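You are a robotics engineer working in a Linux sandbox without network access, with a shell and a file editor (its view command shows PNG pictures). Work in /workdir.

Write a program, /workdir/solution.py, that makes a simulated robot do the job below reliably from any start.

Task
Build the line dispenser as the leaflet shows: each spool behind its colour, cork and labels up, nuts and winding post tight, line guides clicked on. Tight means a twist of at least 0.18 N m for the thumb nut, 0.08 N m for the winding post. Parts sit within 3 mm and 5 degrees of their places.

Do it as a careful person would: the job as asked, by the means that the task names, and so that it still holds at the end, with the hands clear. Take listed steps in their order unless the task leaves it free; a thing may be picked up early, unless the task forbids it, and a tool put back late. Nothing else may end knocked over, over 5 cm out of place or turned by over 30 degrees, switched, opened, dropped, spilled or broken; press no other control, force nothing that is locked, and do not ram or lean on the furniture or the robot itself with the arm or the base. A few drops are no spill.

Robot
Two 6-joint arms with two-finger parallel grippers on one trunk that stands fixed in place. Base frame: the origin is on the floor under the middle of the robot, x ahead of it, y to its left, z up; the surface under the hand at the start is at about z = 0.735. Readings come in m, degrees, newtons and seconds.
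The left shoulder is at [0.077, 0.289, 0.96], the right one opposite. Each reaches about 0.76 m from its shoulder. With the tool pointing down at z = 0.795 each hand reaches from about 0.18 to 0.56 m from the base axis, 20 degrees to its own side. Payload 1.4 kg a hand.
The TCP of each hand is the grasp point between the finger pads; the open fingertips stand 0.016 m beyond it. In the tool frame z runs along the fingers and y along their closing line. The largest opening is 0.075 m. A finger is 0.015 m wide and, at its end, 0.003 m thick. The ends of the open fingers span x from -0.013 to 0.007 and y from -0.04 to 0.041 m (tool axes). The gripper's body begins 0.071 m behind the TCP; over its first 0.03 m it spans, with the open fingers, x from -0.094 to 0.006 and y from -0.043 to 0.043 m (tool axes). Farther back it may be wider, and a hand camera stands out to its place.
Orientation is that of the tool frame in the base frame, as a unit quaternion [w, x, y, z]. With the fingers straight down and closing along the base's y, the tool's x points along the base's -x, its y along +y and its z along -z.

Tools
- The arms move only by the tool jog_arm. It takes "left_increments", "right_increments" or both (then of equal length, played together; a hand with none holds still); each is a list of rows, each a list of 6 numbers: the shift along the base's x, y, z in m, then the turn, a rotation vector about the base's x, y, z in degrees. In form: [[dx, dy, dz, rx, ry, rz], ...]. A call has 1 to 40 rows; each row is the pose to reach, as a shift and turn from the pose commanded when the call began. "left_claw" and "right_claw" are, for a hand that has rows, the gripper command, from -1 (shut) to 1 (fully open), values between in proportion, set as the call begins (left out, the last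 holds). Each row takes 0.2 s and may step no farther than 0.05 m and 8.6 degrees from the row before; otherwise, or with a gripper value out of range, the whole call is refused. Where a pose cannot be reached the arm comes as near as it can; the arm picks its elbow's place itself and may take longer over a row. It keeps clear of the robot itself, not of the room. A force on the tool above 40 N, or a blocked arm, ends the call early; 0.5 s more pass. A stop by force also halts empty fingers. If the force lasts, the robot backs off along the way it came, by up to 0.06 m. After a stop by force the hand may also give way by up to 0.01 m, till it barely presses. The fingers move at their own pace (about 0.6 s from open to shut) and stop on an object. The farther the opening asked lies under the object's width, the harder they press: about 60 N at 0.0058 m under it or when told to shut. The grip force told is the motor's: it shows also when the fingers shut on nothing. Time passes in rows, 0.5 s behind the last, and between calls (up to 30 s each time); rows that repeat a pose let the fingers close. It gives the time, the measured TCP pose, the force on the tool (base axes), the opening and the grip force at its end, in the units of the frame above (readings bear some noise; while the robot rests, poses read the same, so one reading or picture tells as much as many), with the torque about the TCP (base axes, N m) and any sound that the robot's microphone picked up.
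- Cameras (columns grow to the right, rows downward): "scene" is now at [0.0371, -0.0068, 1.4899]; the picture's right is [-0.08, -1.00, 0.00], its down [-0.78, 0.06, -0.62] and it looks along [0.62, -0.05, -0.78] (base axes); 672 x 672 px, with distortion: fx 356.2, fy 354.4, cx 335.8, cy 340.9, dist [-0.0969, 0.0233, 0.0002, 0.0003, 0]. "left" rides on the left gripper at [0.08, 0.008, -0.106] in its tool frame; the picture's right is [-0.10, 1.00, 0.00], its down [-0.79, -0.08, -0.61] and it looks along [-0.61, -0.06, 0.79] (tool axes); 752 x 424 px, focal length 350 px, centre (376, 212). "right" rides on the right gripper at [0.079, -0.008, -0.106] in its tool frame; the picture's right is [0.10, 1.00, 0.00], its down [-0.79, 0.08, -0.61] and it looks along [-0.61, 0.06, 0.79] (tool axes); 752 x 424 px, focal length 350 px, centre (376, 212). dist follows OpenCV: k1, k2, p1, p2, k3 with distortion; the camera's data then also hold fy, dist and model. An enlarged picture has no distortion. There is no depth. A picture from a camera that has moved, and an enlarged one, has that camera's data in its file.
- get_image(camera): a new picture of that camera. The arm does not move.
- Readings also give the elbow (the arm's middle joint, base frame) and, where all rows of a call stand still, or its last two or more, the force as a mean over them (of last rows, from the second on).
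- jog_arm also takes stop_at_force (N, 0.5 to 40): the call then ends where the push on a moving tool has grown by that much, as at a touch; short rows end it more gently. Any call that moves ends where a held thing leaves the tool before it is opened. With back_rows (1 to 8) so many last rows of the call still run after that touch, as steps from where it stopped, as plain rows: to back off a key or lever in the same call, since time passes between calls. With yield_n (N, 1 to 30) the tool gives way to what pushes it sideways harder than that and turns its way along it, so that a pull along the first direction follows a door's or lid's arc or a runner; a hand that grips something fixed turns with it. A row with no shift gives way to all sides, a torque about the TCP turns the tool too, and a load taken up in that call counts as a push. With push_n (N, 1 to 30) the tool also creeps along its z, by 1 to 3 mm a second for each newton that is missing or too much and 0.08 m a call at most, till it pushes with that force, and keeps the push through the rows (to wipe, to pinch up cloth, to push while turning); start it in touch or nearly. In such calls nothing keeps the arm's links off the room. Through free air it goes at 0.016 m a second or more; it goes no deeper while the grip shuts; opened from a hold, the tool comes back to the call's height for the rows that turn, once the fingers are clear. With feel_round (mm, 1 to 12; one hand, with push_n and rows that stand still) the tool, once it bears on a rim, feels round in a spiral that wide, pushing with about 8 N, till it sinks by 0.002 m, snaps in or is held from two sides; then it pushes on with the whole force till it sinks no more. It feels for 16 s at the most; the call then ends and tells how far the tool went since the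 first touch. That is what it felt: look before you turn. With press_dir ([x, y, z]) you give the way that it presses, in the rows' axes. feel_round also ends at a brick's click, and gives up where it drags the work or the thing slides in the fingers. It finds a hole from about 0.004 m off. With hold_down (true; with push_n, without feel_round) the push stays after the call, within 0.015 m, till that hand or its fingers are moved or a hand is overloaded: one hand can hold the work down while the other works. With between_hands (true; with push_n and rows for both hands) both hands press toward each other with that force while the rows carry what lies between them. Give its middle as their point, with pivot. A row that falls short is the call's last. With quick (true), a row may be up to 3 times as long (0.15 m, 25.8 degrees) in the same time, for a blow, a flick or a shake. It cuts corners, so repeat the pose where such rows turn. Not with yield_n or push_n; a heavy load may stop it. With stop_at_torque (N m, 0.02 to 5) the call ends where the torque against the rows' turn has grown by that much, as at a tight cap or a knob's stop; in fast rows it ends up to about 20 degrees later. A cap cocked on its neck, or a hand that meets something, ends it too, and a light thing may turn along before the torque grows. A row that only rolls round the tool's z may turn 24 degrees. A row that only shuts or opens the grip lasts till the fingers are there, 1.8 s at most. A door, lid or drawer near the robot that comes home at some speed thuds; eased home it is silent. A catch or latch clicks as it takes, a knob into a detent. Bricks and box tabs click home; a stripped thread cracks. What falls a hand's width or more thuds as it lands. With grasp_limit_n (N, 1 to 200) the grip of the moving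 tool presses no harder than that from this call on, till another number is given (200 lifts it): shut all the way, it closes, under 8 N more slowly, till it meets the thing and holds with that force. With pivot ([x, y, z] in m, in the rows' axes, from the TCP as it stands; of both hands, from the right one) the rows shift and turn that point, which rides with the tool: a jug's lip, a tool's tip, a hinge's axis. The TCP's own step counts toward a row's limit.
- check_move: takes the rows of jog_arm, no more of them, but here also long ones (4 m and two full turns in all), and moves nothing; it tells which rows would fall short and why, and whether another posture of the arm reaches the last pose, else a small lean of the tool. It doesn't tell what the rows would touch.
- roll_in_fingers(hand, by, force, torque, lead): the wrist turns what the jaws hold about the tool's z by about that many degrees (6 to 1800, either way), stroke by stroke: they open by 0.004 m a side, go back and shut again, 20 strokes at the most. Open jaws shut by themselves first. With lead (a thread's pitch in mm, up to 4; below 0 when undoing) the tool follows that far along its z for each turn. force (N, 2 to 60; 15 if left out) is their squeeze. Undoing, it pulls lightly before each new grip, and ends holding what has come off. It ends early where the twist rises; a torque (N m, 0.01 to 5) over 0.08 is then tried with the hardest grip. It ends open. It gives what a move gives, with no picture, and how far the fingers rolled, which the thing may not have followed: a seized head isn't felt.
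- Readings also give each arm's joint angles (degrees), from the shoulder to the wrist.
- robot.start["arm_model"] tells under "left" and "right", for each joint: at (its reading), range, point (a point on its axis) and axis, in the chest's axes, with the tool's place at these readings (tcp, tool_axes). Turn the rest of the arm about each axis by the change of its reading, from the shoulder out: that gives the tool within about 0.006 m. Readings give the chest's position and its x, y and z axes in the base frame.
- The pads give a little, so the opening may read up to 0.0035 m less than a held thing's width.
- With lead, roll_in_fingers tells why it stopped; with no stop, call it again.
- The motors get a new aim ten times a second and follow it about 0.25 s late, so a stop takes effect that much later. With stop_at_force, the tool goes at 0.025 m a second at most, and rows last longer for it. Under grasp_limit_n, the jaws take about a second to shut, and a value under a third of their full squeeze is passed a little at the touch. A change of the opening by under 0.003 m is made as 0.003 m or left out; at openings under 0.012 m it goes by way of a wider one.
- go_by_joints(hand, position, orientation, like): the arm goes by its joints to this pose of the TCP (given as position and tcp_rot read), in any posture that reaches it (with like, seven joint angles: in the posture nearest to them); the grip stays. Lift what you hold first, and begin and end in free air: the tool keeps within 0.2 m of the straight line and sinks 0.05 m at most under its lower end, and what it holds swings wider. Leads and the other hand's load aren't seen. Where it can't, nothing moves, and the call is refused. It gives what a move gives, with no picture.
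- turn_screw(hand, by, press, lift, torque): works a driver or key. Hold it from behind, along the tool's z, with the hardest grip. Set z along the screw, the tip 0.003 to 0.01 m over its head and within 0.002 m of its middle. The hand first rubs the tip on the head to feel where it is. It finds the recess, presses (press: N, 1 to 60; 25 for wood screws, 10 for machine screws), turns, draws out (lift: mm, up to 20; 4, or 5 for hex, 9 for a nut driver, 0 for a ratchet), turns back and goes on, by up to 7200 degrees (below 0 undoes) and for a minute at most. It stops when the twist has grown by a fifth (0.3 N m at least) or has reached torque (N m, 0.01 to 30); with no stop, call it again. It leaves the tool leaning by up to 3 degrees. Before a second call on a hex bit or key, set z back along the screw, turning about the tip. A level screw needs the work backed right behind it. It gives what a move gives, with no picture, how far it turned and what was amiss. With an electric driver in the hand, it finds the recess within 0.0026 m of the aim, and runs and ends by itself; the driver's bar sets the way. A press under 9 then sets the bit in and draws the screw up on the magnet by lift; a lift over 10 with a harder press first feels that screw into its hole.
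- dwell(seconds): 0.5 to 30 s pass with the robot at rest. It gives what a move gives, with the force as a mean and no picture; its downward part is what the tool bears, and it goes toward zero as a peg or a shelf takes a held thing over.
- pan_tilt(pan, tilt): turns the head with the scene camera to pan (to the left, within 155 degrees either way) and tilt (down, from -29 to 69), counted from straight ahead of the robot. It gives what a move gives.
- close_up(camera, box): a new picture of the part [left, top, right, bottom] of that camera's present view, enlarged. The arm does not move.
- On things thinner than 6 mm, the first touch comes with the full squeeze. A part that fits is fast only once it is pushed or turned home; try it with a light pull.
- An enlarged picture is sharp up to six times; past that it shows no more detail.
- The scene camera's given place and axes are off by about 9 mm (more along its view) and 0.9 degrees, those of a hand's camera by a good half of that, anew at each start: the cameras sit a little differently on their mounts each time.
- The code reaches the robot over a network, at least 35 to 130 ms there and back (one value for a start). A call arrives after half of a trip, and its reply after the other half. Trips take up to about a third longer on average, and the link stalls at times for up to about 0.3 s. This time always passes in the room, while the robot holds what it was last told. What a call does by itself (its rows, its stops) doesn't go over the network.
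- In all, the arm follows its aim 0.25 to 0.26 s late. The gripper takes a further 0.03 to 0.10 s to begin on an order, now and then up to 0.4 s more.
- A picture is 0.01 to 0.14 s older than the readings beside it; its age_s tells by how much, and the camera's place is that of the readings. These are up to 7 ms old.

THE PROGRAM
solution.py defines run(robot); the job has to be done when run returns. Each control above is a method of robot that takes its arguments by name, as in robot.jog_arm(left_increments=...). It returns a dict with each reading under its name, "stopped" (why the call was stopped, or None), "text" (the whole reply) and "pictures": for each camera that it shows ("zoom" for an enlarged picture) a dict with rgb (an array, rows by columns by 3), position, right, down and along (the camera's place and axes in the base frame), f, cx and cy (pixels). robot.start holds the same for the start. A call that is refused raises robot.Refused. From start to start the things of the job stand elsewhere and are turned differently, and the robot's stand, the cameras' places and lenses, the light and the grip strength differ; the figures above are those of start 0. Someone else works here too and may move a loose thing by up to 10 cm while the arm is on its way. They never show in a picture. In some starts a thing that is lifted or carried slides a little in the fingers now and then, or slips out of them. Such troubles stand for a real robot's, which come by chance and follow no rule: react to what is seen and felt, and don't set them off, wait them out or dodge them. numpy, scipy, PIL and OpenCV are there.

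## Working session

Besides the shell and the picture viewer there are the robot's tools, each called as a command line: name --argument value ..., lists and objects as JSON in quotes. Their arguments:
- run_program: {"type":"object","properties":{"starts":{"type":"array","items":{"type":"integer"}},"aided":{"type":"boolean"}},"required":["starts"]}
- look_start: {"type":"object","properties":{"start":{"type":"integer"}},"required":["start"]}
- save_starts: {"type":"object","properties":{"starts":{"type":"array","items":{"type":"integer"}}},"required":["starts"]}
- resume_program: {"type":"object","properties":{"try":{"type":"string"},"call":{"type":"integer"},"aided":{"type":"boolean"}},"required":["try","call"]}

Start 0 reads:
time: 0.0
left_position: [0.3152, 0.1134, 0.9587]
left_tcp_rot: [0.004, 0.007, 1.0, -0.009]
left_wrist_force: [0.0, 0.8, 0.0]
left_wrist_torque: [-0.01, 0.02, 0.02]
left_width: 0.0749
left_grip_force: 0.0
left_joint angles: [31.7, 17.1, 0.0, 89.7, 72.4, 89.3, 30.9]
left_elbow: [0.143, 0.249, 1.2121]
right_position: [0.2525, -0.4745, 0.956]
right_tcp_rot: [-0.009, 0.004, 1.0, 0.003]
right_wrist_force: [0.3, -0.3, 0.2]
right_wrist_torque: [0.0, 0.0, 0.03]
right_width: 0.0749
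right_grip_force: 0.1
right_joint angles: [-36.3, 6.0, 0.0, 103.8, 71.2, 90.3, -35.7]
right_elbow: [0.0991, -0.328, 1.2232]
chest position: [-0.0, 0.0001, 0.9599]
chest axes: [[1.0, 0.0, 0.0], [0.0, 1.0, 0.0], [0.0, 0.0, 1.0]]
head pan, tilt: [-4.7, 51.7]
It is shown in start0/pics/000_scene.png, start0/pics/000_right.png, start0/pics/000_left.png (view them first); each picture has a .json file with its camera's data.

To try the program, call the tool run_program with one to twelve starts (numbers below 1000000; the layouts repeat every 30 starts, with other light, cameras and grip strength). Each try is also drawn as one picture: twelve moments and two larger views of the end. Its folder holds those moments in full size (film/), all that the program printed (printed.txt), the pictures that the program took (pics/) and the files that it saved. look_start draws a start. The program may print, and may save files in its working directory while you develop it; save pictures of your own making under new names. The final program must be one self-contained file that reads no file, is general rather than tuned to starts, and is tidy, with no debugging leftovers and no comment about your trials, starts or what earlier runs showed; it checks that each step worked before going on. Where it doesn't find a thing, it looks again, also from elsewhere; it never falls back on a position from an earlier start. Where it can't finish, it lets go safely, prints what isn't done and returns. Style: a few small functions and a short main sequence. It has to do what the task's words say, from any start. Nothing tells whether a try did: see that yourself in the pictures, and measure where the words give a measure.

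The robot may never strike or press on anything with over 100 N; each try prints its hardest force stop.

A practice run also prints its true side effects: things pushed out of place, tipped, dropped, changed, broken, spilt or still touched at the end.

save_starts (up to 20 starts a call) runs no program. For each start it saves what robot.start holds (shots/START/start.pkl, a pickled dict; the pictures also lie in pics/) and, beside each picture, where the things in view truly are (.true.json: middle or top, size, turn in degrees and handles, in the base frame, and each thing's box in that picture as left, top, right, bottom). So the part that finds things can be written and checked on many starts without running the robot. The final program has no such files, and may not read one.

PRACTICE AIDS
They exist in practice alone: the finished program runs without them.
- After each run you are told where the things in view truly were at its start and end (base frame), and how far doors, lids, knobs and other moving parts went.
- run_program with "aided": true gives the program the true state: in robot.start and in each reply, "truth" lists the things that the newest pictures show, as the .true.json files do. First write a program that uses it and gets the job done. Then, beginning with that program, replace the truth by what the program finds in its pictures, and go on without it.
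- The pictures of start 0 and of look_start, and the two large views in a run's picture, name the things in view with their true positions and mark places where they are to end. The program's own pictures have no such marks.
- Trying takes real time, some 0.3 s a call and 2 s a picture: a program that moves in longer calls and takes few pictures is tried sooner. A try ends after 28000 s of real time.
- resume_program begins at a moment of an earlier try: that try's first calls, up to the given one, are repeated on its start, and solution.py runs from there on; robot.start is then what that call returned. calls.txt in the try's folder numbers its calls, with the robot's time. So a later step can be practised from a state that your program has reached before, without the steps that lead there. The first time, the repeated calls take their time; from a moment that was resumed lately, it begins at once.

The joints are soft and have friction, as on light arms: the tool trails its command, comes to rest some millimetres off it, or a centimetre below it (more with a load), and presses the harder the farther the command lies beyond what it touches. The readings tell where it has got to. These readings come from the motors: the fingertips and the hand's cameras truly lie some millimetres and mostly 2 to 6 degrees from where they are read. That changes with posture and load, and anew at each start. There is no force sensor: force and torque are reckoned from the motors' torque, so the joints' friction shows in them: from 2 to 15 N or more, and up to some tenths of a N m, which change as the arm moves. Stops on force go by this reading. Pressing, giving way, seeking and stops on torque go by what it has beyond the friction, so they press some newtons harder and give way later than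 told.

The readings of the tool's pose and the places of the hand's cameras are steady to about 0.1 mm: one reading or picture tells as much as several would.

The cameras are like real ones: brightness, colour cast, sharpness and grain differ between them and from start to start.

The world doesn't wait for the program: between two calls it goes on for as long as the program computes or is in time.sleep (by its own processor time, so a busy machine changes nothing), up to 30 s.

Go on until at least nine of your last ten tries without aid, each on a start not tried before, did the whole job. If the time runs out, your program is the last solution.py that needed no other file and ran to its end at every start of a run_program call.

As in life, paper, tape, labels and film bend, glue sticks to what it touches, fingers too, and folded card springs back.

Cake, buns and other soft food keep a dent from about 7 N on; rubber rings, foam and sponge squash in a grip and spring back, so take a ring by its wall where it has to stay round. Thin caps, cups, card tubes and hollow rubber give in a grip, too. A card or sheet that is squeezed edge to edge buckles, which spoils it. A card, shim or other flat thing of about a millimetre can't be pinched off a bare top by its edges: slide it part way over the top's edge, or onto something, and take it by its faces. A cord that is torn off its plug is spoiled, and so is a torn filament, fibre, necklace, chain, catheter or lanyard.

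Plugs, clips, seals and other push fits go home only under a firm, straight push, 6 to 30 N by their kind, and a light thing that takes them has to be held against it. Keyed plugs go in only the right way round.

```bash
cd /workdir; ls -laR . | head -50; for f in start0/pics/*.json; do echo $f; cat $f; echo; done; nproc; free -g; python3 -V
```

```text
.:
total 16
drwxr-xr-x  4 agent agent 4096 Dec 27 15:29 .
drwxr-xr-x 22 root  root  4096 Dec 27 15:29 ..
drwxr-xr-x  2 agent agent 4096 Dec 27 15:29 pics
drwxr-xr-x  3 agent agent 4096 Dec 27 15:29 start0

./pics:
total 8
drwxr-xr-x 2 agent agent 4096 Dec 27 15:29 .
drwxr-xr-x 4 agent agent 4096 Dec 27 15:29 ..

./start0:
total 12
drwxr-xr-x 3 agent agent 4096 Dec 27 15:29 .
drwxr-xr-x 4 agent agent 4096 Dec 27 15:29 ..
drwxr-xr-x 2 agent agent 4096 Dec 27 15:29 pics

./start0/pics:
total 1572
drwxr-xr-x 2 agent agent   4096 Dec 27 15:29 .
drwxr-xr-x 3 agent agent   4096 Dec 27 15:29 ..
-rw-r--r-- 1 agent agent    198 Jan  1  1970 000_left.json
-rw-r--r-- 1 agent agent 421961 Jan  1  1970 000_left.png
-rw-r--r-- 1 agent agent    197 Jan  1  1970 000_right.json
-rw-r--r-- 1 agent agent 464295 Jan  1  1970 000_right.png
-rw-r--r-- 1 agent agent    274 Jan  1  1970 000_scene.json
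-rw-r--r-- 1 agent agent 692691 Jan  1  1970 000_scene.png
start0/pics/000_left.json
{"position": [0.2352, 0.125, 1.0646], "right": [0.1128, 0.9935, -0.0156], "down": [0.7805, -0.0789, 0.6203], "along": [0.615, -0.0822, -0.7843], "f": 349.8, "cx": 376.0, "cy": 212.0, "age_s": 0.046}
start0/pics/000_right.json
{"position": [0.1746, -0.482, 1.0633], "right": [-0.0867, 0.9962, 0.0077], "down": [0.7976, 0.0647, 0.5997], "along": [0.5969, 0.0581, -0.8002], "f": 349.8, "cx": 376.0, "cy": 212.0, "age_s": 0.03}
start0/pics/000_scene.json
{"position": [0.0371, -0.0068, 1.4899], "right": [-0.0814, -0.9967, 0.0], "down": [-0.782, 0.0639, -0.62], "along": [0.618, -0.0505, -0.7846], "f": 356.2, "cx": 335.8, "cy": 340.9, "fy": 354.4, "dist": [-0.0969, 0.0233, 0.0002, 0.0003, 0], "model": "radial", "age_s": 0.027}
2
               total        used        free      shared  buff/cache   available
Mem:               3           0           3           0           0           3
Swap:              0           0           0
Python 3.13.15
```

View /workdir/start0/pics/000_scene.png

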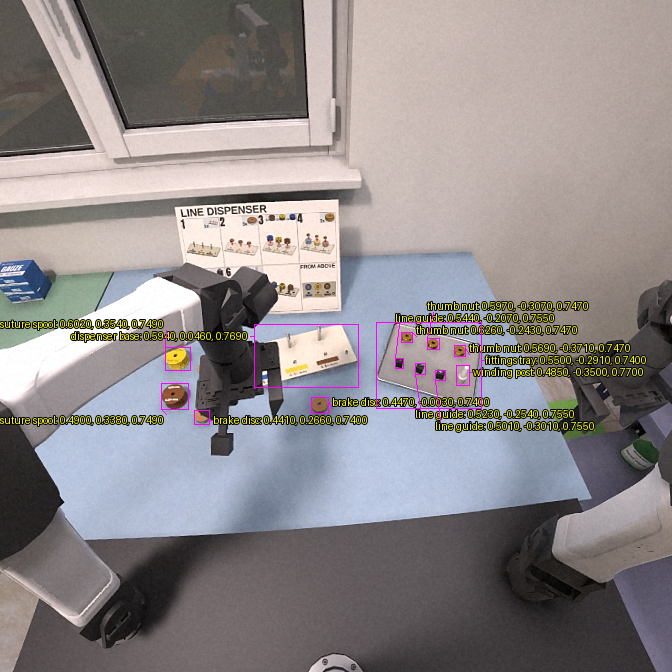

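View /workdir/start0/pics/000_left.png

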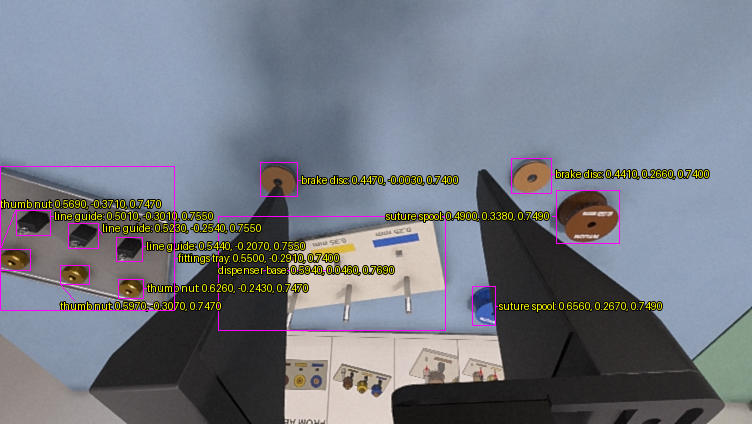

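View /workdir/start0/pics/000_right.png

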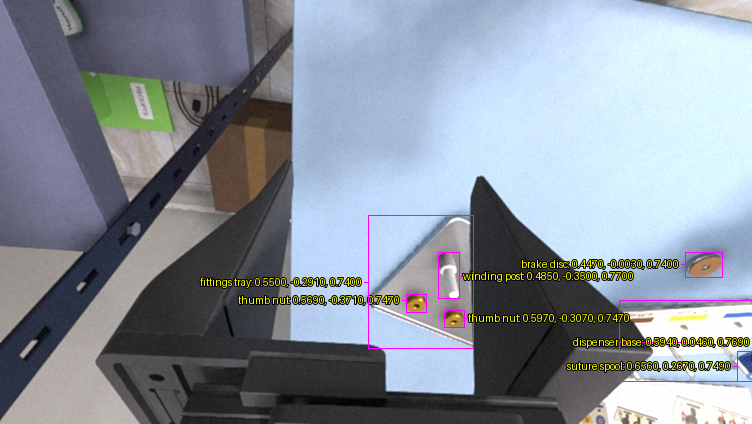

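save_starts --starts '[0,1,2,3,4,5,6,7,8,9,10,11,12,13,14,15,16,17,18,19]'

```text
shots/0: start.pkl, pics/000_scene.true.json, pics/000_right.true.json, pics/000_left.true.json
shots/1: start.pkl, pics/000_scene.true.json, pics/000_right.true.json, pics/000_left.true.json
shots/2: start.pkl, pics/000_scene.true.json, pics/000_right.true.json, pics/000_left.true.json
shots/3: start.pkl, pics/000_scene.true.json, pics/000_right.true.json, pics/000_left.true.json
shots/4: start.pkl, pics/000_scene.true.json, pics/000_right.true.json, pics/000_left.true.json
shots/5: start.pkl, pics/000_scene.true.json, pics/000_right.true.json, pics/000_left.true.json
shots/6: start.pkl, pics/000_scene.true.json, pics/000_right.true.json, pics/000_left.true.json
shots/7: start.pkl, pics/000_scene.true.json, pics/000_right.true.json, pics/000_left.true.json
shots/8: start.pkl, pics/000_scene.true.json, pics/000_right.true.json, pics/000_left.true.json
shots/9: start.pkl, pics/000_scene.true.json, pics/000_right.true.json, pics/000_left.true.json
shots/10: start.pkl, pics/000_scene.true.json, pics/000_right.true.json, pics/000_left.true.json
shots/11: start.pkl, pics/000_scene.true.json, pics/000_right.true.json, pics/000_left.true.json
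shots/12: start.pkl, pics/000_scene.true.json, pics/000_right.true.json, pics/000_left.true.json
shots/13: start.pkl, pics/000_scene.true.json, pics/000_right.true.json, pics/000_left.true.json
shots/14: start.pkl, pics/000_scene.true.json, pics/000_right.true.json, pics/000_left.true.json
shots/15: start.pkl, pics/000_scene.true.json, pics/000_right.true.json, pics/000_left.true.json
shots/16: start.pkl, pics/000_scene.true.json, pics/000_right.true.json, pics/000_left.true.json
shots/17: start.pkl, pics/000_scene.true.json, pics/000_right.true.json, pics/000_left.true.json
shots/18: start.pkl, pics/000_scene.true.json, pics/000_right.true.json, pics/000_left.true.json
shots/19: start.pkl, pics/000_scene.true.json, pics/000_right.true.json, pics/000_left.true.json
```

```bash
cd /workdir; ls -R shots | head -40; cat shots/0/pics/*scene.true.json; python3 -c "
import pickle
d=pickle.load(open('shots/0/start.pkl','rb'))
for k,v in d.items():
    if k=='pictures':
        for c,p in v.items(): print(c,{a:(b.shape if hasattr(b,'shape') else b) for a,b in p.items()})
    else: print(k,v)
"; pip list 2>/dev/null
```

```text
shots:
0
1
10
11
12
13
14
15
16
17
18
19
2
3
4
5
6
7
8
9

shots/0:
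pics
start.pkl

shots/0/pics:
000_left.json
000_left.png
000_left.true.json
000_right.json
000_right.png
000_right.true.json
000_scene.json
000_scene.png
000_scene.true.json

shots/1:
pics
start.pkl
{"time_s": 0.0, "things": [{"name": "dispenser base", "centre": [0.594, 0.046, 0.769], "size": [0.28, 0.13, 0.068], "yaw": -77.0, "tilt": 0, "foot_top_z": [0.735, 0.803], "box": [254, 324, 358, 387]}, {"name": "brake disc", "centre": [0.441, 0.266, 0.74], "size": [0.037, 0.037, 0.01], "yaw": 13.0, "tilt": 0, "foot_top_z": [0.735, 0.745], "box": [194, 410, 209, 424]}, {"name": "suture spool", "centre": [0.656, 0.267, 0.749], "size": [0.052, 0.052, 0.028], "yaw": -114.0, "tilt": 0, "foot_top_z": [0.735, 0.763]}, {"name": "brake disc", "centre": [0.447, -0.003, 0.74], "size": [0.037, 0.037, 0.01], "yaw": -73.0, "tilt": 0, "foot_top_z": [0.735, 0.745], "box": [311, 397, 328, 413]}, {"name": "suture spool", "centre": [0.602, 0.354, 0.749], "size": [0.052, 0.052, 0.028], "yaw": -99.0, "tilt": 0, "foot_top_z": [0.735, 0.763], "box": [165, 347, 190, 370]}, {"name": "suture spool", "centre": [0.49, 0.338, 0.749], "size": [0.052, 0.052, 0.028], "yaw": -89.0, "tilt": 0, "foot_top_z": [0.735, 0.763], "box": [161, 383, 188, 409]}, {"name": "thumb nut", "centre": [0.626, -0.243, 0.747], "size": [0.027, 0.027, 0.016], "yaw": -24.0, "tilt": 0, "foot_top_z": [0.739, 0.755], "box": [401, 332, 412, 342]}, {"name": "line guide", "centre": [0.544, -0.207, 0.755], "size": [0.018, 0.014, 0.033], "yaw": -106.0, "tilt": 0, "foot_top_z": [0.739, 0.772], "box": [395, 358, 403, 368]}, {"name": "thumb nut", "centre": [0.597, -0.307, 0.747], "size": [0.027, 0.027, 0.016], "yaw": -24.0, "tilt": 0, "foot_top_z": [0.739, 0.755], "box": [427, 338, 439, 349]}, {"name": "line guide", "centre": [0.523, -0.254, 0.755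], "size": [0.018, 0.014, 0.033], "yaw": -126.0, "tilt": 0, "foot_top_z": [0.739, 0.772], "box": [415, 363, 425, 374]}, {"name": "thumb nut", "centre": [0.569, -0.371, 0.747], "size": [0.027, 0.027, 0.016], "yaw": -24.0, "tilt": 0, "foot_top_z": [0.739, 0.755], "box": [454, 345, 465, 356]}, {"name": "line guide", "centre": [0.501, -0.301, 0.755], "size": [0.018, 0.014, 0.033], "yaw": -109.0, "tilt": 0, "foot_top_z": [0.739, 0.772], "box": [435, 370, 445, 380]}, {"name": "winding post", "centre": [0.485, -0.35, 0.77], "size": [0.02, 0.02, 0.062], "yaw": -24.0, "tilt": 0, "foot_top_z": [0.739, 0.801], "box": [456, 365, 469, 385]}, {"name": "fittings tray", "centre": [0.55, -0.291, 0.74], "size": [0.24, 0.2, 0.01], "yaw": -114.0, "tilt": 0, "foot_top_z": [0.735, 0.745], "box": [376, 322, 481, 408]}]}stopped None
text time: 0.0
left_position: [0.3152, 0.1134, 0.9587]
left_tcp_rot: [0.004, 0.007, 1.0, -0.009]
left_wrist_force: [0.0, 0.8, 0.0]
left_wrist_torque: [-0.01, 0.02, 0.02]
left_width: 0.0749
left_grip_force: 0.0
left_joint angles: [31.7, 17.1, 0.0, 89.7, 72.4, 89.3, 30.9]
left_elbow: [0.143, 0.249, 1.2121]
right_position: [0.2525, -0.4745, 0.956]
right_tcp_rot: [-0.009, 0.004, 1.0, 0.003]
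right_wrist_force: [0.3, -0.3, 0.2]
right_wrist_torque: [0.0, 0.0, 0.03]
right_width: 0.0749
right_grip_force: 0.1
right_joint angles: [-36.3, 6.0, 0.0, 103.8, 71.2, 90.3, -35.7]
right_elbow: [0.0991, -0.328, 1.2232]
chest position: [-0.0, 0.0001, 0.9599]
chest axes: [[1.0, 0.0, 0.0], [0.0, 1.0, 0.0], [0.0, 0.0, 1.0]]
head pan, tilt: [-4.7, 51.7]
time 0.0
left_position [0.3152, 0.1134, 0.9587]
left_tcp_rot [0.004, 0.007, 1.0, -0.009]
left_wrist_force [0.0, 0.8, 0.0]
left_wrist_torque [-0.01, 0.02, 0.02]
left_width 0.0749
left_grip_force 0.0
left_joint angles [31.7, 17.1, 0.0, 89.7, 72.4, 89.3, 30.9]
left_elbow [0.143, 0.249, 1.2121]
right_position [0.2525, -0.4745, 0.956]
right_tcp_rot [-0.009, 0.004, 1.0, 0.003]
right_wrist_force [0.3, -0.3, 0.2]
right_wrist_torque [0.0, 0.0, 0.03]
right_width 0.0749
right_grip_force 0.1
right_joint angles [-36.3, 6.0, 0.0, 103.8, 71.2, 90.3, -35.7]
right_elbow [0.0991, -0.328, 1.2232]
chest position [-0.0, 0.0001, 0.9599]
chest axes [[1.0, 0.0, 0.0], [0.0, 1.0, 0.0], [0.0, 0.0, 1.0]]
head pan, tilt [-4.7, 51.7]
scene {'position': (3,), 'right': (3,), 'down': (3,), 'along': (3,), 'f': 356.2, 'cx': 335.8, 'cy': 340.9, 'fy': 354.4, 'dist': (5,), 'model': 'radial', 'age_s': 0.027, 'rgb': (672, 672, 3)}
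right {'position': (3,), 'right': (3,), 'down': (3,), 'along': (3,), 'f': 349.8, 'cx': 376.0, 'cy': 212.0, 'age_s': 0.03, 'rgb': (424, 752, 3)}
left {'position': (3,), 'right': (3,), 'down': (3,), 'along': (3,), 'f': 349.8, 'cx': 376.0, 'cy': 212.0, 'age_s': 0.046, 'rgb': (424, 752, 3)}
arm_model {'left': {'at': [31.73, 17.06, 0.0, 89.69, 72.4, 89.34, 30.91], 'range': [[-148.0, 173.0], [-88.0, 118.0], [0.0, 0.0], [2.0, 175.0], [-88.0, 88.0], [2.0, 178.0], [-118.0, 118.0]], 'point': [[0.06, 0.3, -0.0409], [0.077, 0.2895, 0.0], [0.077, 0.2895, 0.0], [0.1429, 0.2487, 0.2524], [0.3571, 0.1163, 0.2392], [0.3917, 0.0949, 0.1658], [0.3583, 0.1151, 0.1299]], 'axis': [[0.0, 0.0, -1.0], [0.5259, 0.8506, 0.0], [0.0, 0.0, 0.0], [0.5259, 0.8506, 0.0], [0.5259, 0.8506, 0.0], [0.8505, -0.5258, 0.0149], [-0.0066, 0.0177, 0.9998]], 'slides': [False, False, False, False, False, False, False], 'tcp': [0.3152, 0.1134, -0.0013], 'tool_axes': [[-0.9999, 0.0142, -0.0069], [0.0143, 0.9997, -0.0176], [0.0066, -0.0177, -0.9998]]}, 'right': {'at': [-36.28, 6.05, 0.0, 103.84, 71.16, 90.34, -35.73], 'range': [[-148.0, 173.0], [-88.0, 118.0], [0.0, 0.0], [2.0, 175.0], [-88.0, 88.0], [2.0, 178.0], [-118.0, 118.0]], 'point': [[0.06, -0.3, -0.0409], [0.0761, -0.3118, 0.0], [0.0761, -0.3118, 0.0], [0.0986, -0.3283, 0.2625], [0.3007, -0.4767, 0.2356], [0.3315, -0.4993, 0.1609], [0.299, -0.4757, 0.1263]], 'axis': [[0.0, 0.0, 1.0], [0.5917, 0.8062, 0.0], [0.0, 0.0, 0.0], [0.5917, 0.8062, 0.0], [0.5917, 0.8062, 0.0], [-0.806, 0.5916, 0.0182], [-0.0182, 0.0059, -0.9998]], 'slides': [False, False, False, False, False, False, False], 'tcp': [0.2526, -0.4745, -0.0038], 'tool_axes': [[-0.9998, 0.0094, 0.0183], [0.0095, 0.9999, 0.0058], [-0.0182, 0.0059, -0.9998]]}}
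```

save_starts --starts '[20,21,22,23,24,25,26,27,28,29]'

```text
shots/20: start.pkl, pics/000_scene.true.json, pics/000_right.true.json, pics/000_left.true.json
shots/21: start.pkl, pics/000_scene.true.json, pics/000_right.true.json, pics/000_left.true.json
shots/22: start.pkl, pics/000_scene.true.json, pics/000_right.true.json, pics/000_left.true.json
shots/23: start.pkl, pics/000_scene.true.json, pics/000_right.true.json, pics/000_left.true.json
shots/24: start.pkl, pics/000_scene.true.json, pics/000_right.true.json, pics/000_left.true.json
shots/25: start.pkl, pics/000_scene.true.json, pics/000_right.true.json, pics/000_left.true.json
shots/26: start.pkl, pics/000_scene.true.json, pics/000_right.true.json, pics/000_left.true.json
shots/27: start.pkl, pics/000_scene.true.json, pics/000_right.true.json, pics/000_left.true.json
shots/28: start.pkl, pics/000_scene.true.json, pics/000_right.true.json, pics/000_left.true.json
shots/29: start.pkl, pics/000_scene.true.json, pics/000_right.true.json, pics/000_left.true.json
```

```bash
cd /workdir; python3 -c "
import cv2, numpy as np, scipy
print(cv2.__version__, np.__version__, scipy.__version__)
import pickle
for k in range(5):
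    ims=[]
    for s in range(k*6,k*6+6):
        d=pickle.load(open(f'shots/{s}/start.pkl','rb'))
        im=d['pictures']['scene']['rgb'][150:520,:,::-1].copy()
        cv2.putText(im,str(s),(5,25),0,1,(0,0,255),2)
        ims.append(im)
    cv2.imwrite(f'pics/m{k}.png',np.vstack([np.hstack(ims[i:i+2]) for i in (0,2,4)]))
"
```

```text
4.12.0 2.3.5 1.16.1
```

View /workdir/pics/m0.png

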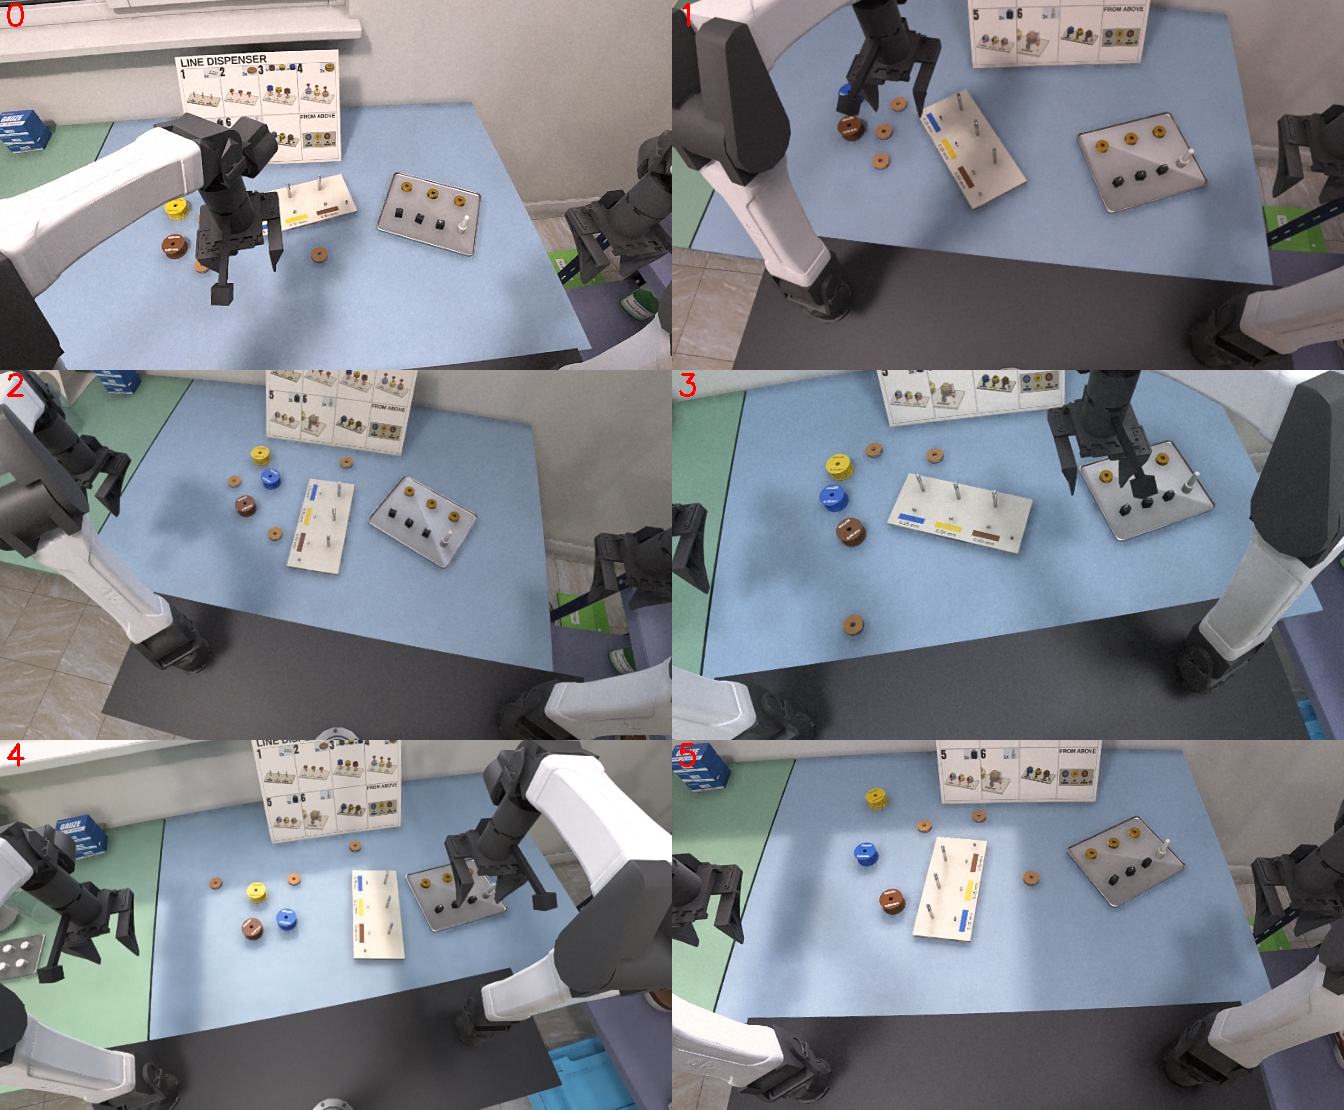

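View /workdir/pics/m1.png

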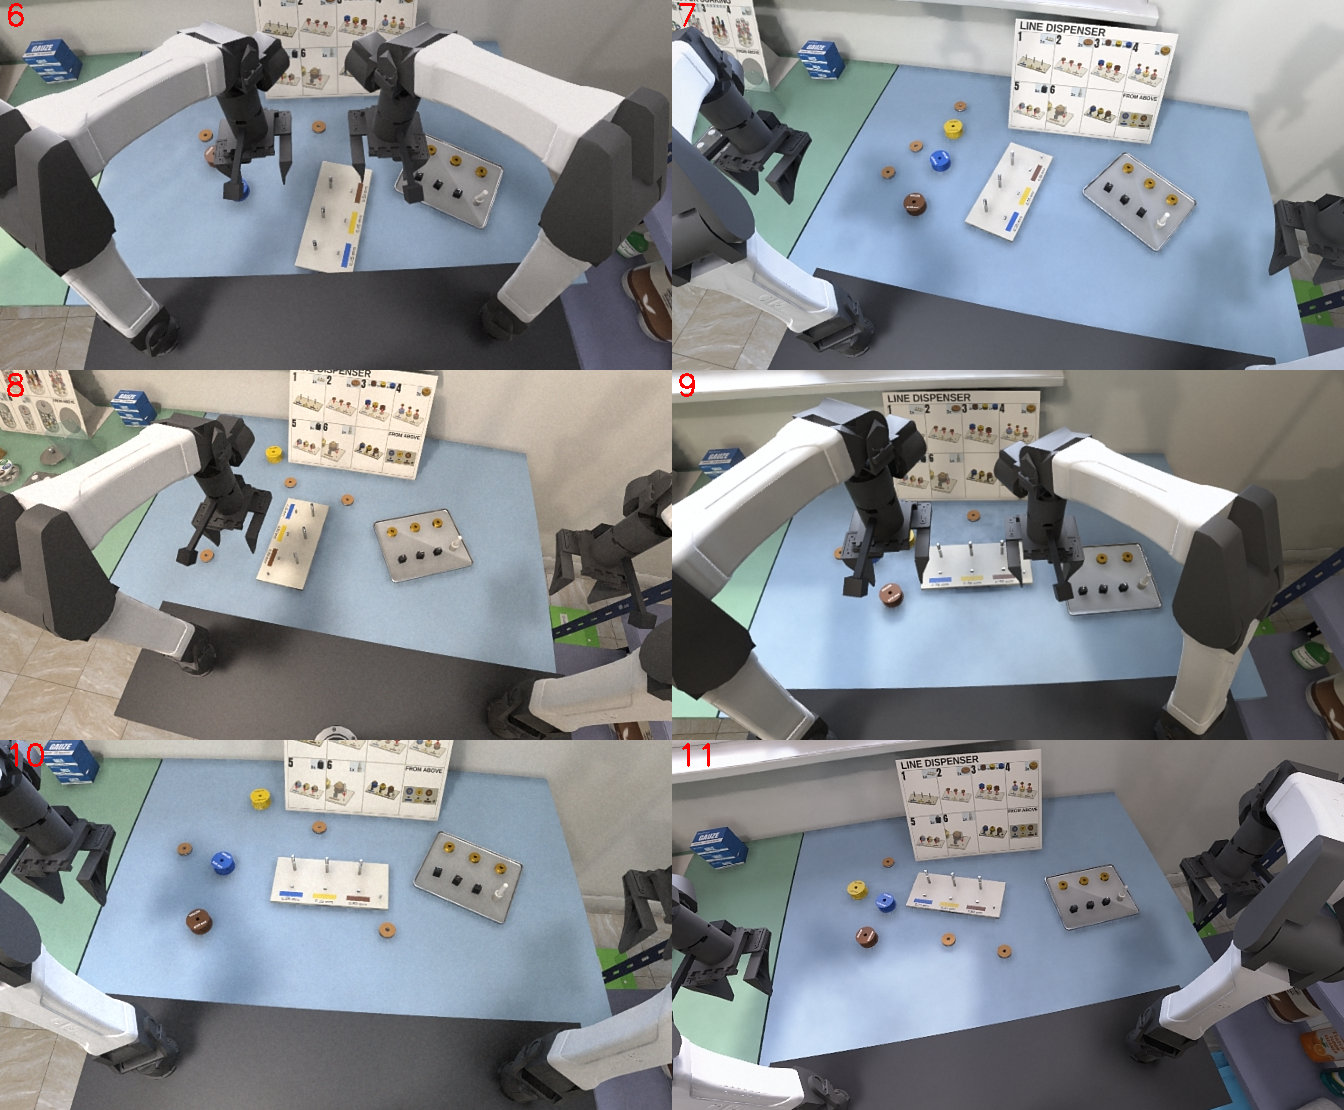

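```bash
cd /workdir; cat > dump.py <<'E'
import json,pickle
for s in range(30):
    T={}
    for c in ('scene','left','right'):
        for t in json.load(open(f'shots/{s}/pics/000_{c}.true.json'))['things']:
            T[(t['name'],tuple(t['centre']))]=t
    d=pickle.load(open(f'shots/{s}/start.pkl','rb'))
    out=f"{s:2d} "
    for n in ('dispenser base','fittings tray','suture spool','brake disc','winding post'):
        out+=n.split()[-1][:3]+':'
        for (nn,c),t in T.items():
            if nn==n:
                out+=f"({c[0]:.2f},{c[1]:.2f}"+(f",{t['yaw']:.0f}" if n in('dispenser base','fittings tray') else '')+(f" T{t['tilt']}" if t['tilt'] else '')+')'
        out+=' '
    b=[t for (n,c),t in T.items() if n=='dispenser base'][0]
    print(out,b['foot_top_z'],{n for n,c in T}-{'dispenser base','fittings tray','suture spool','brake disc','winding post','thumb nut','line guide'}, d['head pan, tilt'])
E
python3 dump.py
cat > solution.py <<'E'
import numpy as np, cv2
def run(robot):
    robot.pan_tilt(pan=0,tilt=45)
    r=robot.get_image(camera='scene')
    print(r.keys())
    for box in ([250,120,450,320],[250,150,350,250],[330,150,430,250],[250,210,350,310],[330,210,430,310],[260,300,400,440],[400,300,540,440],[150,280,300,430]):
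        r=robot.close_up(camera='scene',box=box)
        p=r['pictures']['zoom']
        print({k:(v.shape if k=='rgb' else v) for k,v in p.items()})
    print(r['text'])
E
```

```text
 0 bas:(0.59,0.05,-77) tra:(0.55,-0.29,-114) spo:(0.66,0.27)(0.60,0.35)(0.49,0.34) dis:(0.44,0.27)(0.45,-0.00) pos:(0.48,-0.35)  [0.735, 0.803] set() [-4.7, 51.7]
 1 bas:(0.43,0.14,-143) tra:(0.44,-0.23,-67) spo:(0.54,0.45)(0.45,0.42) dis:(0.38,0.33)(0.53,0.33)(0.45,0.34) pos:(0.44,-0.32)  [0.735, 0.803] set() [5.9, 66.2]
 2 bas:(0.47,0.14,-178) tra: spo:(0.58,0.32)(0.66,0.38)(0.47,0.36) dis:(0.55,0.43)(0.69,0.12)(0.41,0.26) pos:(0.47,-0.17)  [0.735, 0.803] set() [12.2, 64.1]
 3 bas:(0.46,0.03,-114) tra:(0.46,-0.38,-79) spo:(0.54,0.29)(0.62,0.28)(0.45,0.25) dis:(0.25,0.25)(0.66,0.20)(0.62,0.07) pos:(0.44,-0.46)  [0.735, 0.803] set() [-9.5, 66.0]
 4 bas:(0.42,-0.21,168) tra:(0.44,-0.45,-85) spo:(0.44,0.03)(0.55,0.10)(0.43,0.12) dis:(0.57,-0.01)(0.66,-0.21)(0.61,0.22) pos:(0.41,-0.54)  [0.735, 0.803] set() [-12.1, 63.4]
 5 bas:(0.50,0.10,-8) tra:(0.57,-0.33,-62) spo:(0.59,0.31)(0.78,0.31)(0.45,0.23) dis:(0.69,0.18)(0.71,0.04)(0.51,-0.09) pos:(0.57,-0.42)  [0.735, 0.803] set() [-1.7, 64.6]
 6 bas:(0.32,-0.02,-15) tra:(0.41,-0.32,-120) spo:(0.40,0.22)(0.59,0.23)(0.50,0.28) dis:(0.59,0.01)(0.72,0.39)(0.57,0.33) pos:(0.34,-0.37)  [0.735, 0.803] set() [-2.1, 62.6]
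 7 bas:(0.50,0.10,-13) tra:(0.53,-0.23,-125) spo:(0.54,0.31)(0.66,0.31)(0.40,0.33) dis:(0.48,0.45)(0.58,0.40)(0.77,0.32) pos:(0.46,-0.28)  [0.735, 0.803] set() [12.1, 57.7]
 8 bas:(0.43,0.21,177) tra:(0.49,-0.14,-66) spo:(0.55,0.39)(0.74,0.36)(0.46,0.45) dis:(0.60,0.09)(0.64,0.28)(0.34,0.44) pos:(0.49,-0.23)  [0.735, 0.803] set() [10.7, 64.0]
 9 bas:(0.50,0.04,-88) tra:(0.45,-0.29,-87) spo:(0.54,0.33)(0.58,0.24)(0.41,0.25) dis:(0.63,-0.07)(0.55,0.41)(0.67,0.06) pos:(0.42,-0.37)  [0.735, 0.803] set() [-2.0, 57.4]
10 bas:(0.50,0.04,-91) tra:(0.55,-0.31,-114) spo:(0.54,0.31)(0.76,0.26)(0.37,0.34) dis:(0.68,0.08)(0.38,-0.10)(0.58,0.43) pos:(0.49,-0.36)  [0.735, 0.803] set() [4.1, 63.8]
11 bas:(0.59,0.02,-110) tra:(0.51,-0.38,-86) spo:(0.59,0.23)(0.66,0.32)(0.48,0.29) dis:(0.37,-0.08)(0.44,0.06)(0.76,0.23) pos:(0.48,-0.46)  [0.735, 0.803] set() [-10.9, 60.6]
12 bas:(0.37,0.16,-160) tra:(0.52,-0.15,-111) spo:(0.47,0.42)(0.43,0.56) dis:(0.64,0.35)(0.59,0.26) pos:(0.45,-0.21)  [0.735, 0.803] set() [18.2, 59.5]
13 bas:(0.39,-0.18,-174) tra:(0.49,-0.53,-124) spo:(0.55,0.15)(0.66,0.03)(0.42,0.02) dis:(0.63,-0.11)(0.62,0.19)(0.61,-0.26) pos:(0.41,-0.58)  [0.735, 0.803] set() [-22.5, 60.9]
14 bas:(0.43,0.14,9) tra:(0.53,-0.13,-102) spo:(0.47,0.38)(0.67,0.54)(0.53,0.52) dis:(0.56,0.32)(0.65,0.20)(0.42,0.28) pos:(0.48,-0.20)  [0.735, 0.803] set() [19.3, 63.9]
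15 bas:(0.48,0.09,-94) tra:(0.50,-0.23,-76) spo:(0.55,0.37)(0.76,0.33)(0.46,0.35) dis:(0.34,0.12)(0.67,0.24)(0.59,-0.01) pos:(0.48,-0.32)  [0.735, 0.803] set() [8.5, 61.7]
16 bas:(0.61,0.06,-66) tra:(0.54,-0.30,-87) spo:(0.59,0.31)(0.62,0.41)(0.53,0.42) dis:(0.68,0.48)(0.46,0.30)(0.44,0.05) pos:(0.50,-0.38)  [0.735, 0.803] set() [5.2, 51.3]
17 bas:(0.53,0.10,-87) tra:(0.42,-0.29,-114) spo:(0.55,0.33)(0.64,0.39)(0.36,0.23) dis:(0.39,0.11)(0.55,0.46)(0.61,0.46) pos:(0.35,-0.34)  [0.735, 0.803] set() [2.1, 58.6]
18 bas:(0.49,-0.18,173) tra:(0.49,-0.47,-92) spo:(0.57,0.05)(0.68,0.18)(0.56,0.15) dis:(0.38,-0.02)(0.49,0.29)(0.72,-0.02) pos:(0.45,-0.54)  [0.735, 0.803] set() [-9.6, 58.3]
19 bas:(0.55,-0.02,-154) tra:(0.49,-0.30,-78) spo:(0.46,0.22)(0.64,0.31)(0.47,0.31) dis:(0.28,0.17)(0.64,0.19)(0.46,0.43) pos:(0.47,-0.39)  [0.735, 0.803] set() [1.7, 59.4]
20 bas:(0.65,0.09,-82) tra:(0.54,-0.25,-125) spo:(0.60,0.35)(0.69,0.33)(0.50,0.30) dis:(0.80,0.25)(0.46,0.01)(0.38,0.20) pos:(0.47,-0.30)  [0.735, 0.803] set() [-0.5, 53.3]
21 bas:(0.53,0.02,68) tra:(0.52,-0.35,-99) spo:(0.59,0.22)(0.69,0.27)(0.45,0.23) dis:(0.61,0.37)(0.52,0.26)(0.69,-0.06) pos:(0.47,-0.42)  [0.735, 0.803] set() [-6.3, 59.8]
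22 bas:(0.39,0.12,25) tra:(0.49,-0.17,-63) spo:(0.59,0.46)(0.77,0.45)(0.49,0.44) dis:(0.42,0.34)(0.55,0.32)(0.63,0.29) pos:(0.50,-0.26)  [0.735, 0.803] set() [10.8, 60.9]
23 bas:(0.54,0.06,-26) tra:(0.45,-0.21,-82) spo:(0.61,0.31)(0.33,0.41) dis:(0.44,0.49)(0.68,0.33) pos:(0.42,-0.29)  [0.735, 0.803] set() [12.8, 63.0]
24 bas:(0.49,0.02,-71) tra:(0.52,-0.35,-78) spo:(0.54,0.31)(0.74,0.31)(0.45,0.33) dis:(0.50,0.22)(0.58,0.22)(0.64,0.17) pos:(0.50,-0.43)  [0.735, 0.803] set() [-0.3, 55.6]
25 bas:(0.49,0.14,-9) tra:(0.55,-0.26,-70) spo:(0.56,0.28)(0.73,0.26)(0.51,0.40) dis:(0.38,0.29)(0.41,0.00) pos:(0.54,-0.35)  [0.735, 0.803] set() [6.0, 49.3]
26 bas:(0.49,0.06,-24) tra:(0.54,-0.27,-110) spo:(0.59,0.40)(0.73,0.29)(0.41,0.38) dis:(0.42,0.27)(0.69,0.18)(0.71,0.04) pos:(0.48,-0.33)  [0.735, 0.803] set() [3.6, 61.3]
27 bas:(0.51,0.06,1) tra:(0.54,-0.20,-94) spo:(0.63,0.37)(0.42,0.38) dis:(0.29,0.38)(0.60,0.22)(0.44,0.22) pos:(0.49,-0.28)  [0.735, 0.803] set() [8.8, 51.0]
28 bas:(0.57,0.10,-103) tra:(0.48,-0.22,-72) spo:(0.44,0.31)(0.59,0.47)(0.33,0.31) dis:(0.45,0.43)(0.35,0.06)(0.46,0.50) pos:(0.47,-0.30)  [0.735, 0.803] set() [10.2, 54.4]
29 bas:(0.60,-0.07,-92) tra:(0.41,-0.28,-91) spo:(0.46,0.15)(0.61,0.24)(0.52,0.30) dis:(0.47,-0.07)(0.41,0.06)(0.49,0.05) pos:(0.37,-0.36)  [0.735, 0.803] set() [-6.7, 56.2]
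```

run_program --starts '[10]' --aided true

```text
start 10: the program ran to its end; ended at 3 s after 10 calls; force stops 0; side effects: none; picture: runs/003_start10/film.png
truly, at the start (base frame, m): dispenser base middle [0.502, 0.041, 0.769], turned -91.0 degrees; brake disc middle [0.677, 0.084, 0.74], turned 143.0 degrees; suture spool middle [0.538, 0.314, 0.749], turned -120.0 degrees; brake disc middle [0.383, -0.097, 0.74], turned 151.0 degrees; suture spool middle [0.763, 0.255, 0.749], turned -74.0 degrees; brake disc middle [0.584, 0.43, 0.74], turned 167.0 degrees; suture spool middle [0.372, 0.337, 0.749], turned -54.0 degrees; thumb nut middle [0.629, -0.258, 0.747], turned -24.0 degrees; line guide middle [0.547, -0.221, 0.755], turned -106.0 degrees; thumb nut middle [0.601, -0.322, 0.747], turned -24.0 degrees; line guide middle [0.526, -0.269, 0.755], turned -126.0 degrees; thumb nut middle [0.572, -0.386, 0.747], turned -24.0 degrees; line guide middle [0.505, -0.316, 0.755], turned -109.0 degrees; winding post middle [0.489, -0.365, 0.77], turned -24.0 degrees; fittings tray middle [0.553, -0.306, 0.74], turned -114.0 degrees
truly, at the end (base frame, m): dispenser base middle [0.502, 0.041, 0.769], turned -91.0 degrees; brake disc middle [0.677, 0.084, 0.74], turned 143.0 degrees; suture spool middle [0.538, 0.314, 0.749], turned -120.0 degrees; brake disc middle [0.383, -0.097, 0.74], turned 151.0 degrees; suture spool middle [0.763, 0.255, 0.749], turned -74.0 degrees; brake disc middle [0.584, 0.43, 0.74], turned 167.0 degrees; suture spool middle [0.372, 0.337, 0.749], turned -54.0 degrees; thumb nut middle [0.629, -0.258, 0.747], turned -24.0 degrees; line guide middle [0.547, -0.221, 0.755], turned -106.0 degrees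; thumb nut middle [0.601, -0.322, 0.747], turned -24.0 degrees; line guide middle [0.526, -0.269, 0.755], turned -126.0 degrees; thumb nut middle [0.572, -0.386, 0.747], turned -24.0 degrees; line guide middle [0.505, -0.316, 0.755], turned -109.0 degrees; winding post middle [0.489, -0.365, 0.77], turned -24.0 degrees; fittings tray middle [0.553, -0.306, 0.74], turned -114.0 degrees
dict_keys(['stopped', 'text', 'taken', 'truth', 'pictures'])
{'position': array([4.4300e-02, 2.0000e-04, 1.4999e+00]), 'right': array([ 0.0022, -1.    ,  0.    ]), 'down': array([-0.7081, -0.0015, -0.7062]), 'along': array([ 0.7062,  0.0015, -0.7081]), 'f': 1137.7, 'cx': 288.2, 'cy': 738.5, 'age_s': 0.037, 'rgb': (672, 672, 3)}
{'position': array([4.4300e-02, 2.0000e-04, 1.4999e+00]), 'right': array([ 0.0022, -1.    ,  0.    ]), 'down': array([-0.708 , -0.0015, -0.7062]), 'along': array([ 0.7062,  0.0015, -0.708 ]), 'f': 2259.8, 'cx': 569.7, 'cy': 1251.8, 'age_s': 0.043, 'rgb': (672, 672, 3)}
{'position': array([4.4300e-02, 2.0000e-04, 1.4999e+00]), 'right': array([ 0.0022, -1.    ,  0.    ]), 'down': array([-0.708 , -0.0015, -0.7062]), 'along': array([ 0.7062,  0.0015, -0.708 ]), 'f': 2257.9, 'cx': 47.9, 'cy': 1251.3, 'age_s': 0.03, 'rgb': (672, 672, 3)}
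{'position': array([4.4300e-02, 2.0000e-04, 1.4999e+00]), 'right': array([ 0.0022, -1.    ,  0.    ]), 'down': array([-0.708 , -0.0015, -0.7062]), 'along': array([ 0.7062,  0.0015, -0.708 ]), 'f': 2337.9, 'cx': 574.3, 'cy': 874.9, 'age_s': 0.026, 'rgb': (672, 672, 3)}
{'position': array([4.4300e-02, 2.0000e-04, 1.4999e+00]), 'right': array([ 0.0022, -1.    ,  0.    ]), 'down': array([-0.708 , -0.0015, -0.7062]), 'along': array([ 0.7062,  0.0015, -0.708 ]), 'f': 2333.8, 'cx': 42.4, 'cy': 874.5, 'age_s': 0.022, 'rgb': (672, 672, 3)}
{'position': array([4.4300e-02, 2.0000e-04, 1.4999e+00]), 'right': array([ 0.0022, -1.    ,  0.    ]), 'down': array([-0.708 , -0.0015, -0.7062]), 'along': array([ 0.7062,  0.0015, -0.708 ]), 'f': 1694.2, 'cx': 363.9, 'cy': 195.3, 'age_s': 0.029, 'rgb': (672, 672, 3)}
{'position': array([4.4300e-02, 2.0000e-04, 1.4999e+00]), 'right': array([ 0.0022, -1.    ,  0.    ]), 'down': array([-0.708 , -0.0015, -0.7062]), 'along': array([ 0.7062,  0.0015, -0.708 ]), 'f': 1631.4, 'cx': -293.7, 'cy': 197.2, 'age_s': 0.015, 'rgb': (672, 672, 3)}
{'position': array([4.4300e-02, 2.0000e-04, 1.4999e+00]), 'right': array([ 0.0022, -1.    ,  0.    ]), 'down': array([-0.708 , -0.0015, -0.7062]), 'along': array([ 0.7062,  0.0015, -0.708 ]), 'f': 1542.6, 'cx': 826.2, 'cy': 272.5, 'age_s': 0.035, 'rgb': (672, 672, 3)}
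4.31 times; it has an f, cx and cy of its own
```

```bash
cd /workdir; ls -R runs/003_start10 | head -70; cat runs/003_start10/calls.txt; python3 -c "
import cv2,glob,numpy as np
fs=sorted(glob.glob('runs/003_start10/pics/*zoom.png'));print(fs)
ims=[cv2.imread(f) for f in fs]
cv2.imwrite('pics/a.png',np.vstack([np.hstack(ims[1:3]),np.hstack(ims[3:5])]))
cv2.imwrite('pics/b.png',np.vstack([np.hstack([ims[0],ims[5]]),np.hstack(ims[6:8])]))
"
```

```text
runs/003_start10:
calls.txt
film
film.png
pics
printed.txt
solution.py

runs/003_start10/film:
00_0s.png
01_0s.png
02_0s.png
03_1s.png
04_1s.png
05_1s.png
06_1s.png
07_1s.png
08_1s.png
09_3s.png
10_3s.png
11_3s.png

runs/003_start10/pics:
000_left.json
000_left.png
000_right.json
000_right.png
000_scene.json
000_scene.png
002_scene.json
002_scene.png
003_zoom.json
003_zoom.png
004_zoom.json
004_zoom.png
005_zoom.json
005_zoom.png
006_zoom.json
006_zoom.png
007_zoom.json
007_zoom.png
008_zoom.json
008_zoom.png
009_zoom.json
009_zoom.png
010_zoom.json
010_zoom.png
1 1.3 s pan_tilt
2 1.4 s get_image
3 1.6 s close_up
4 1.7 s close_up
5 1.8 s close_up
6 1.9 s close_up
7 2.1 s close_up
8 2.2 s close_up
9 2.3 s close_up
10 2.5 s close_up
['runs/003_start10/pics/003_zoom.png', 'runs/003_start10/pics/004_zoom.png', 'runs/003_start10/pics/005_zoom.png', 'runs/003_start10/pics/006_zoom.png', 'runs/003_start10/pics/007_zoom.png', 'runs/003_start10/pics/008_zoom.png', 'runs/003_start10/pics/009_zoom.png', 'runs/003_start10/pics/010_zoom.png']
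```

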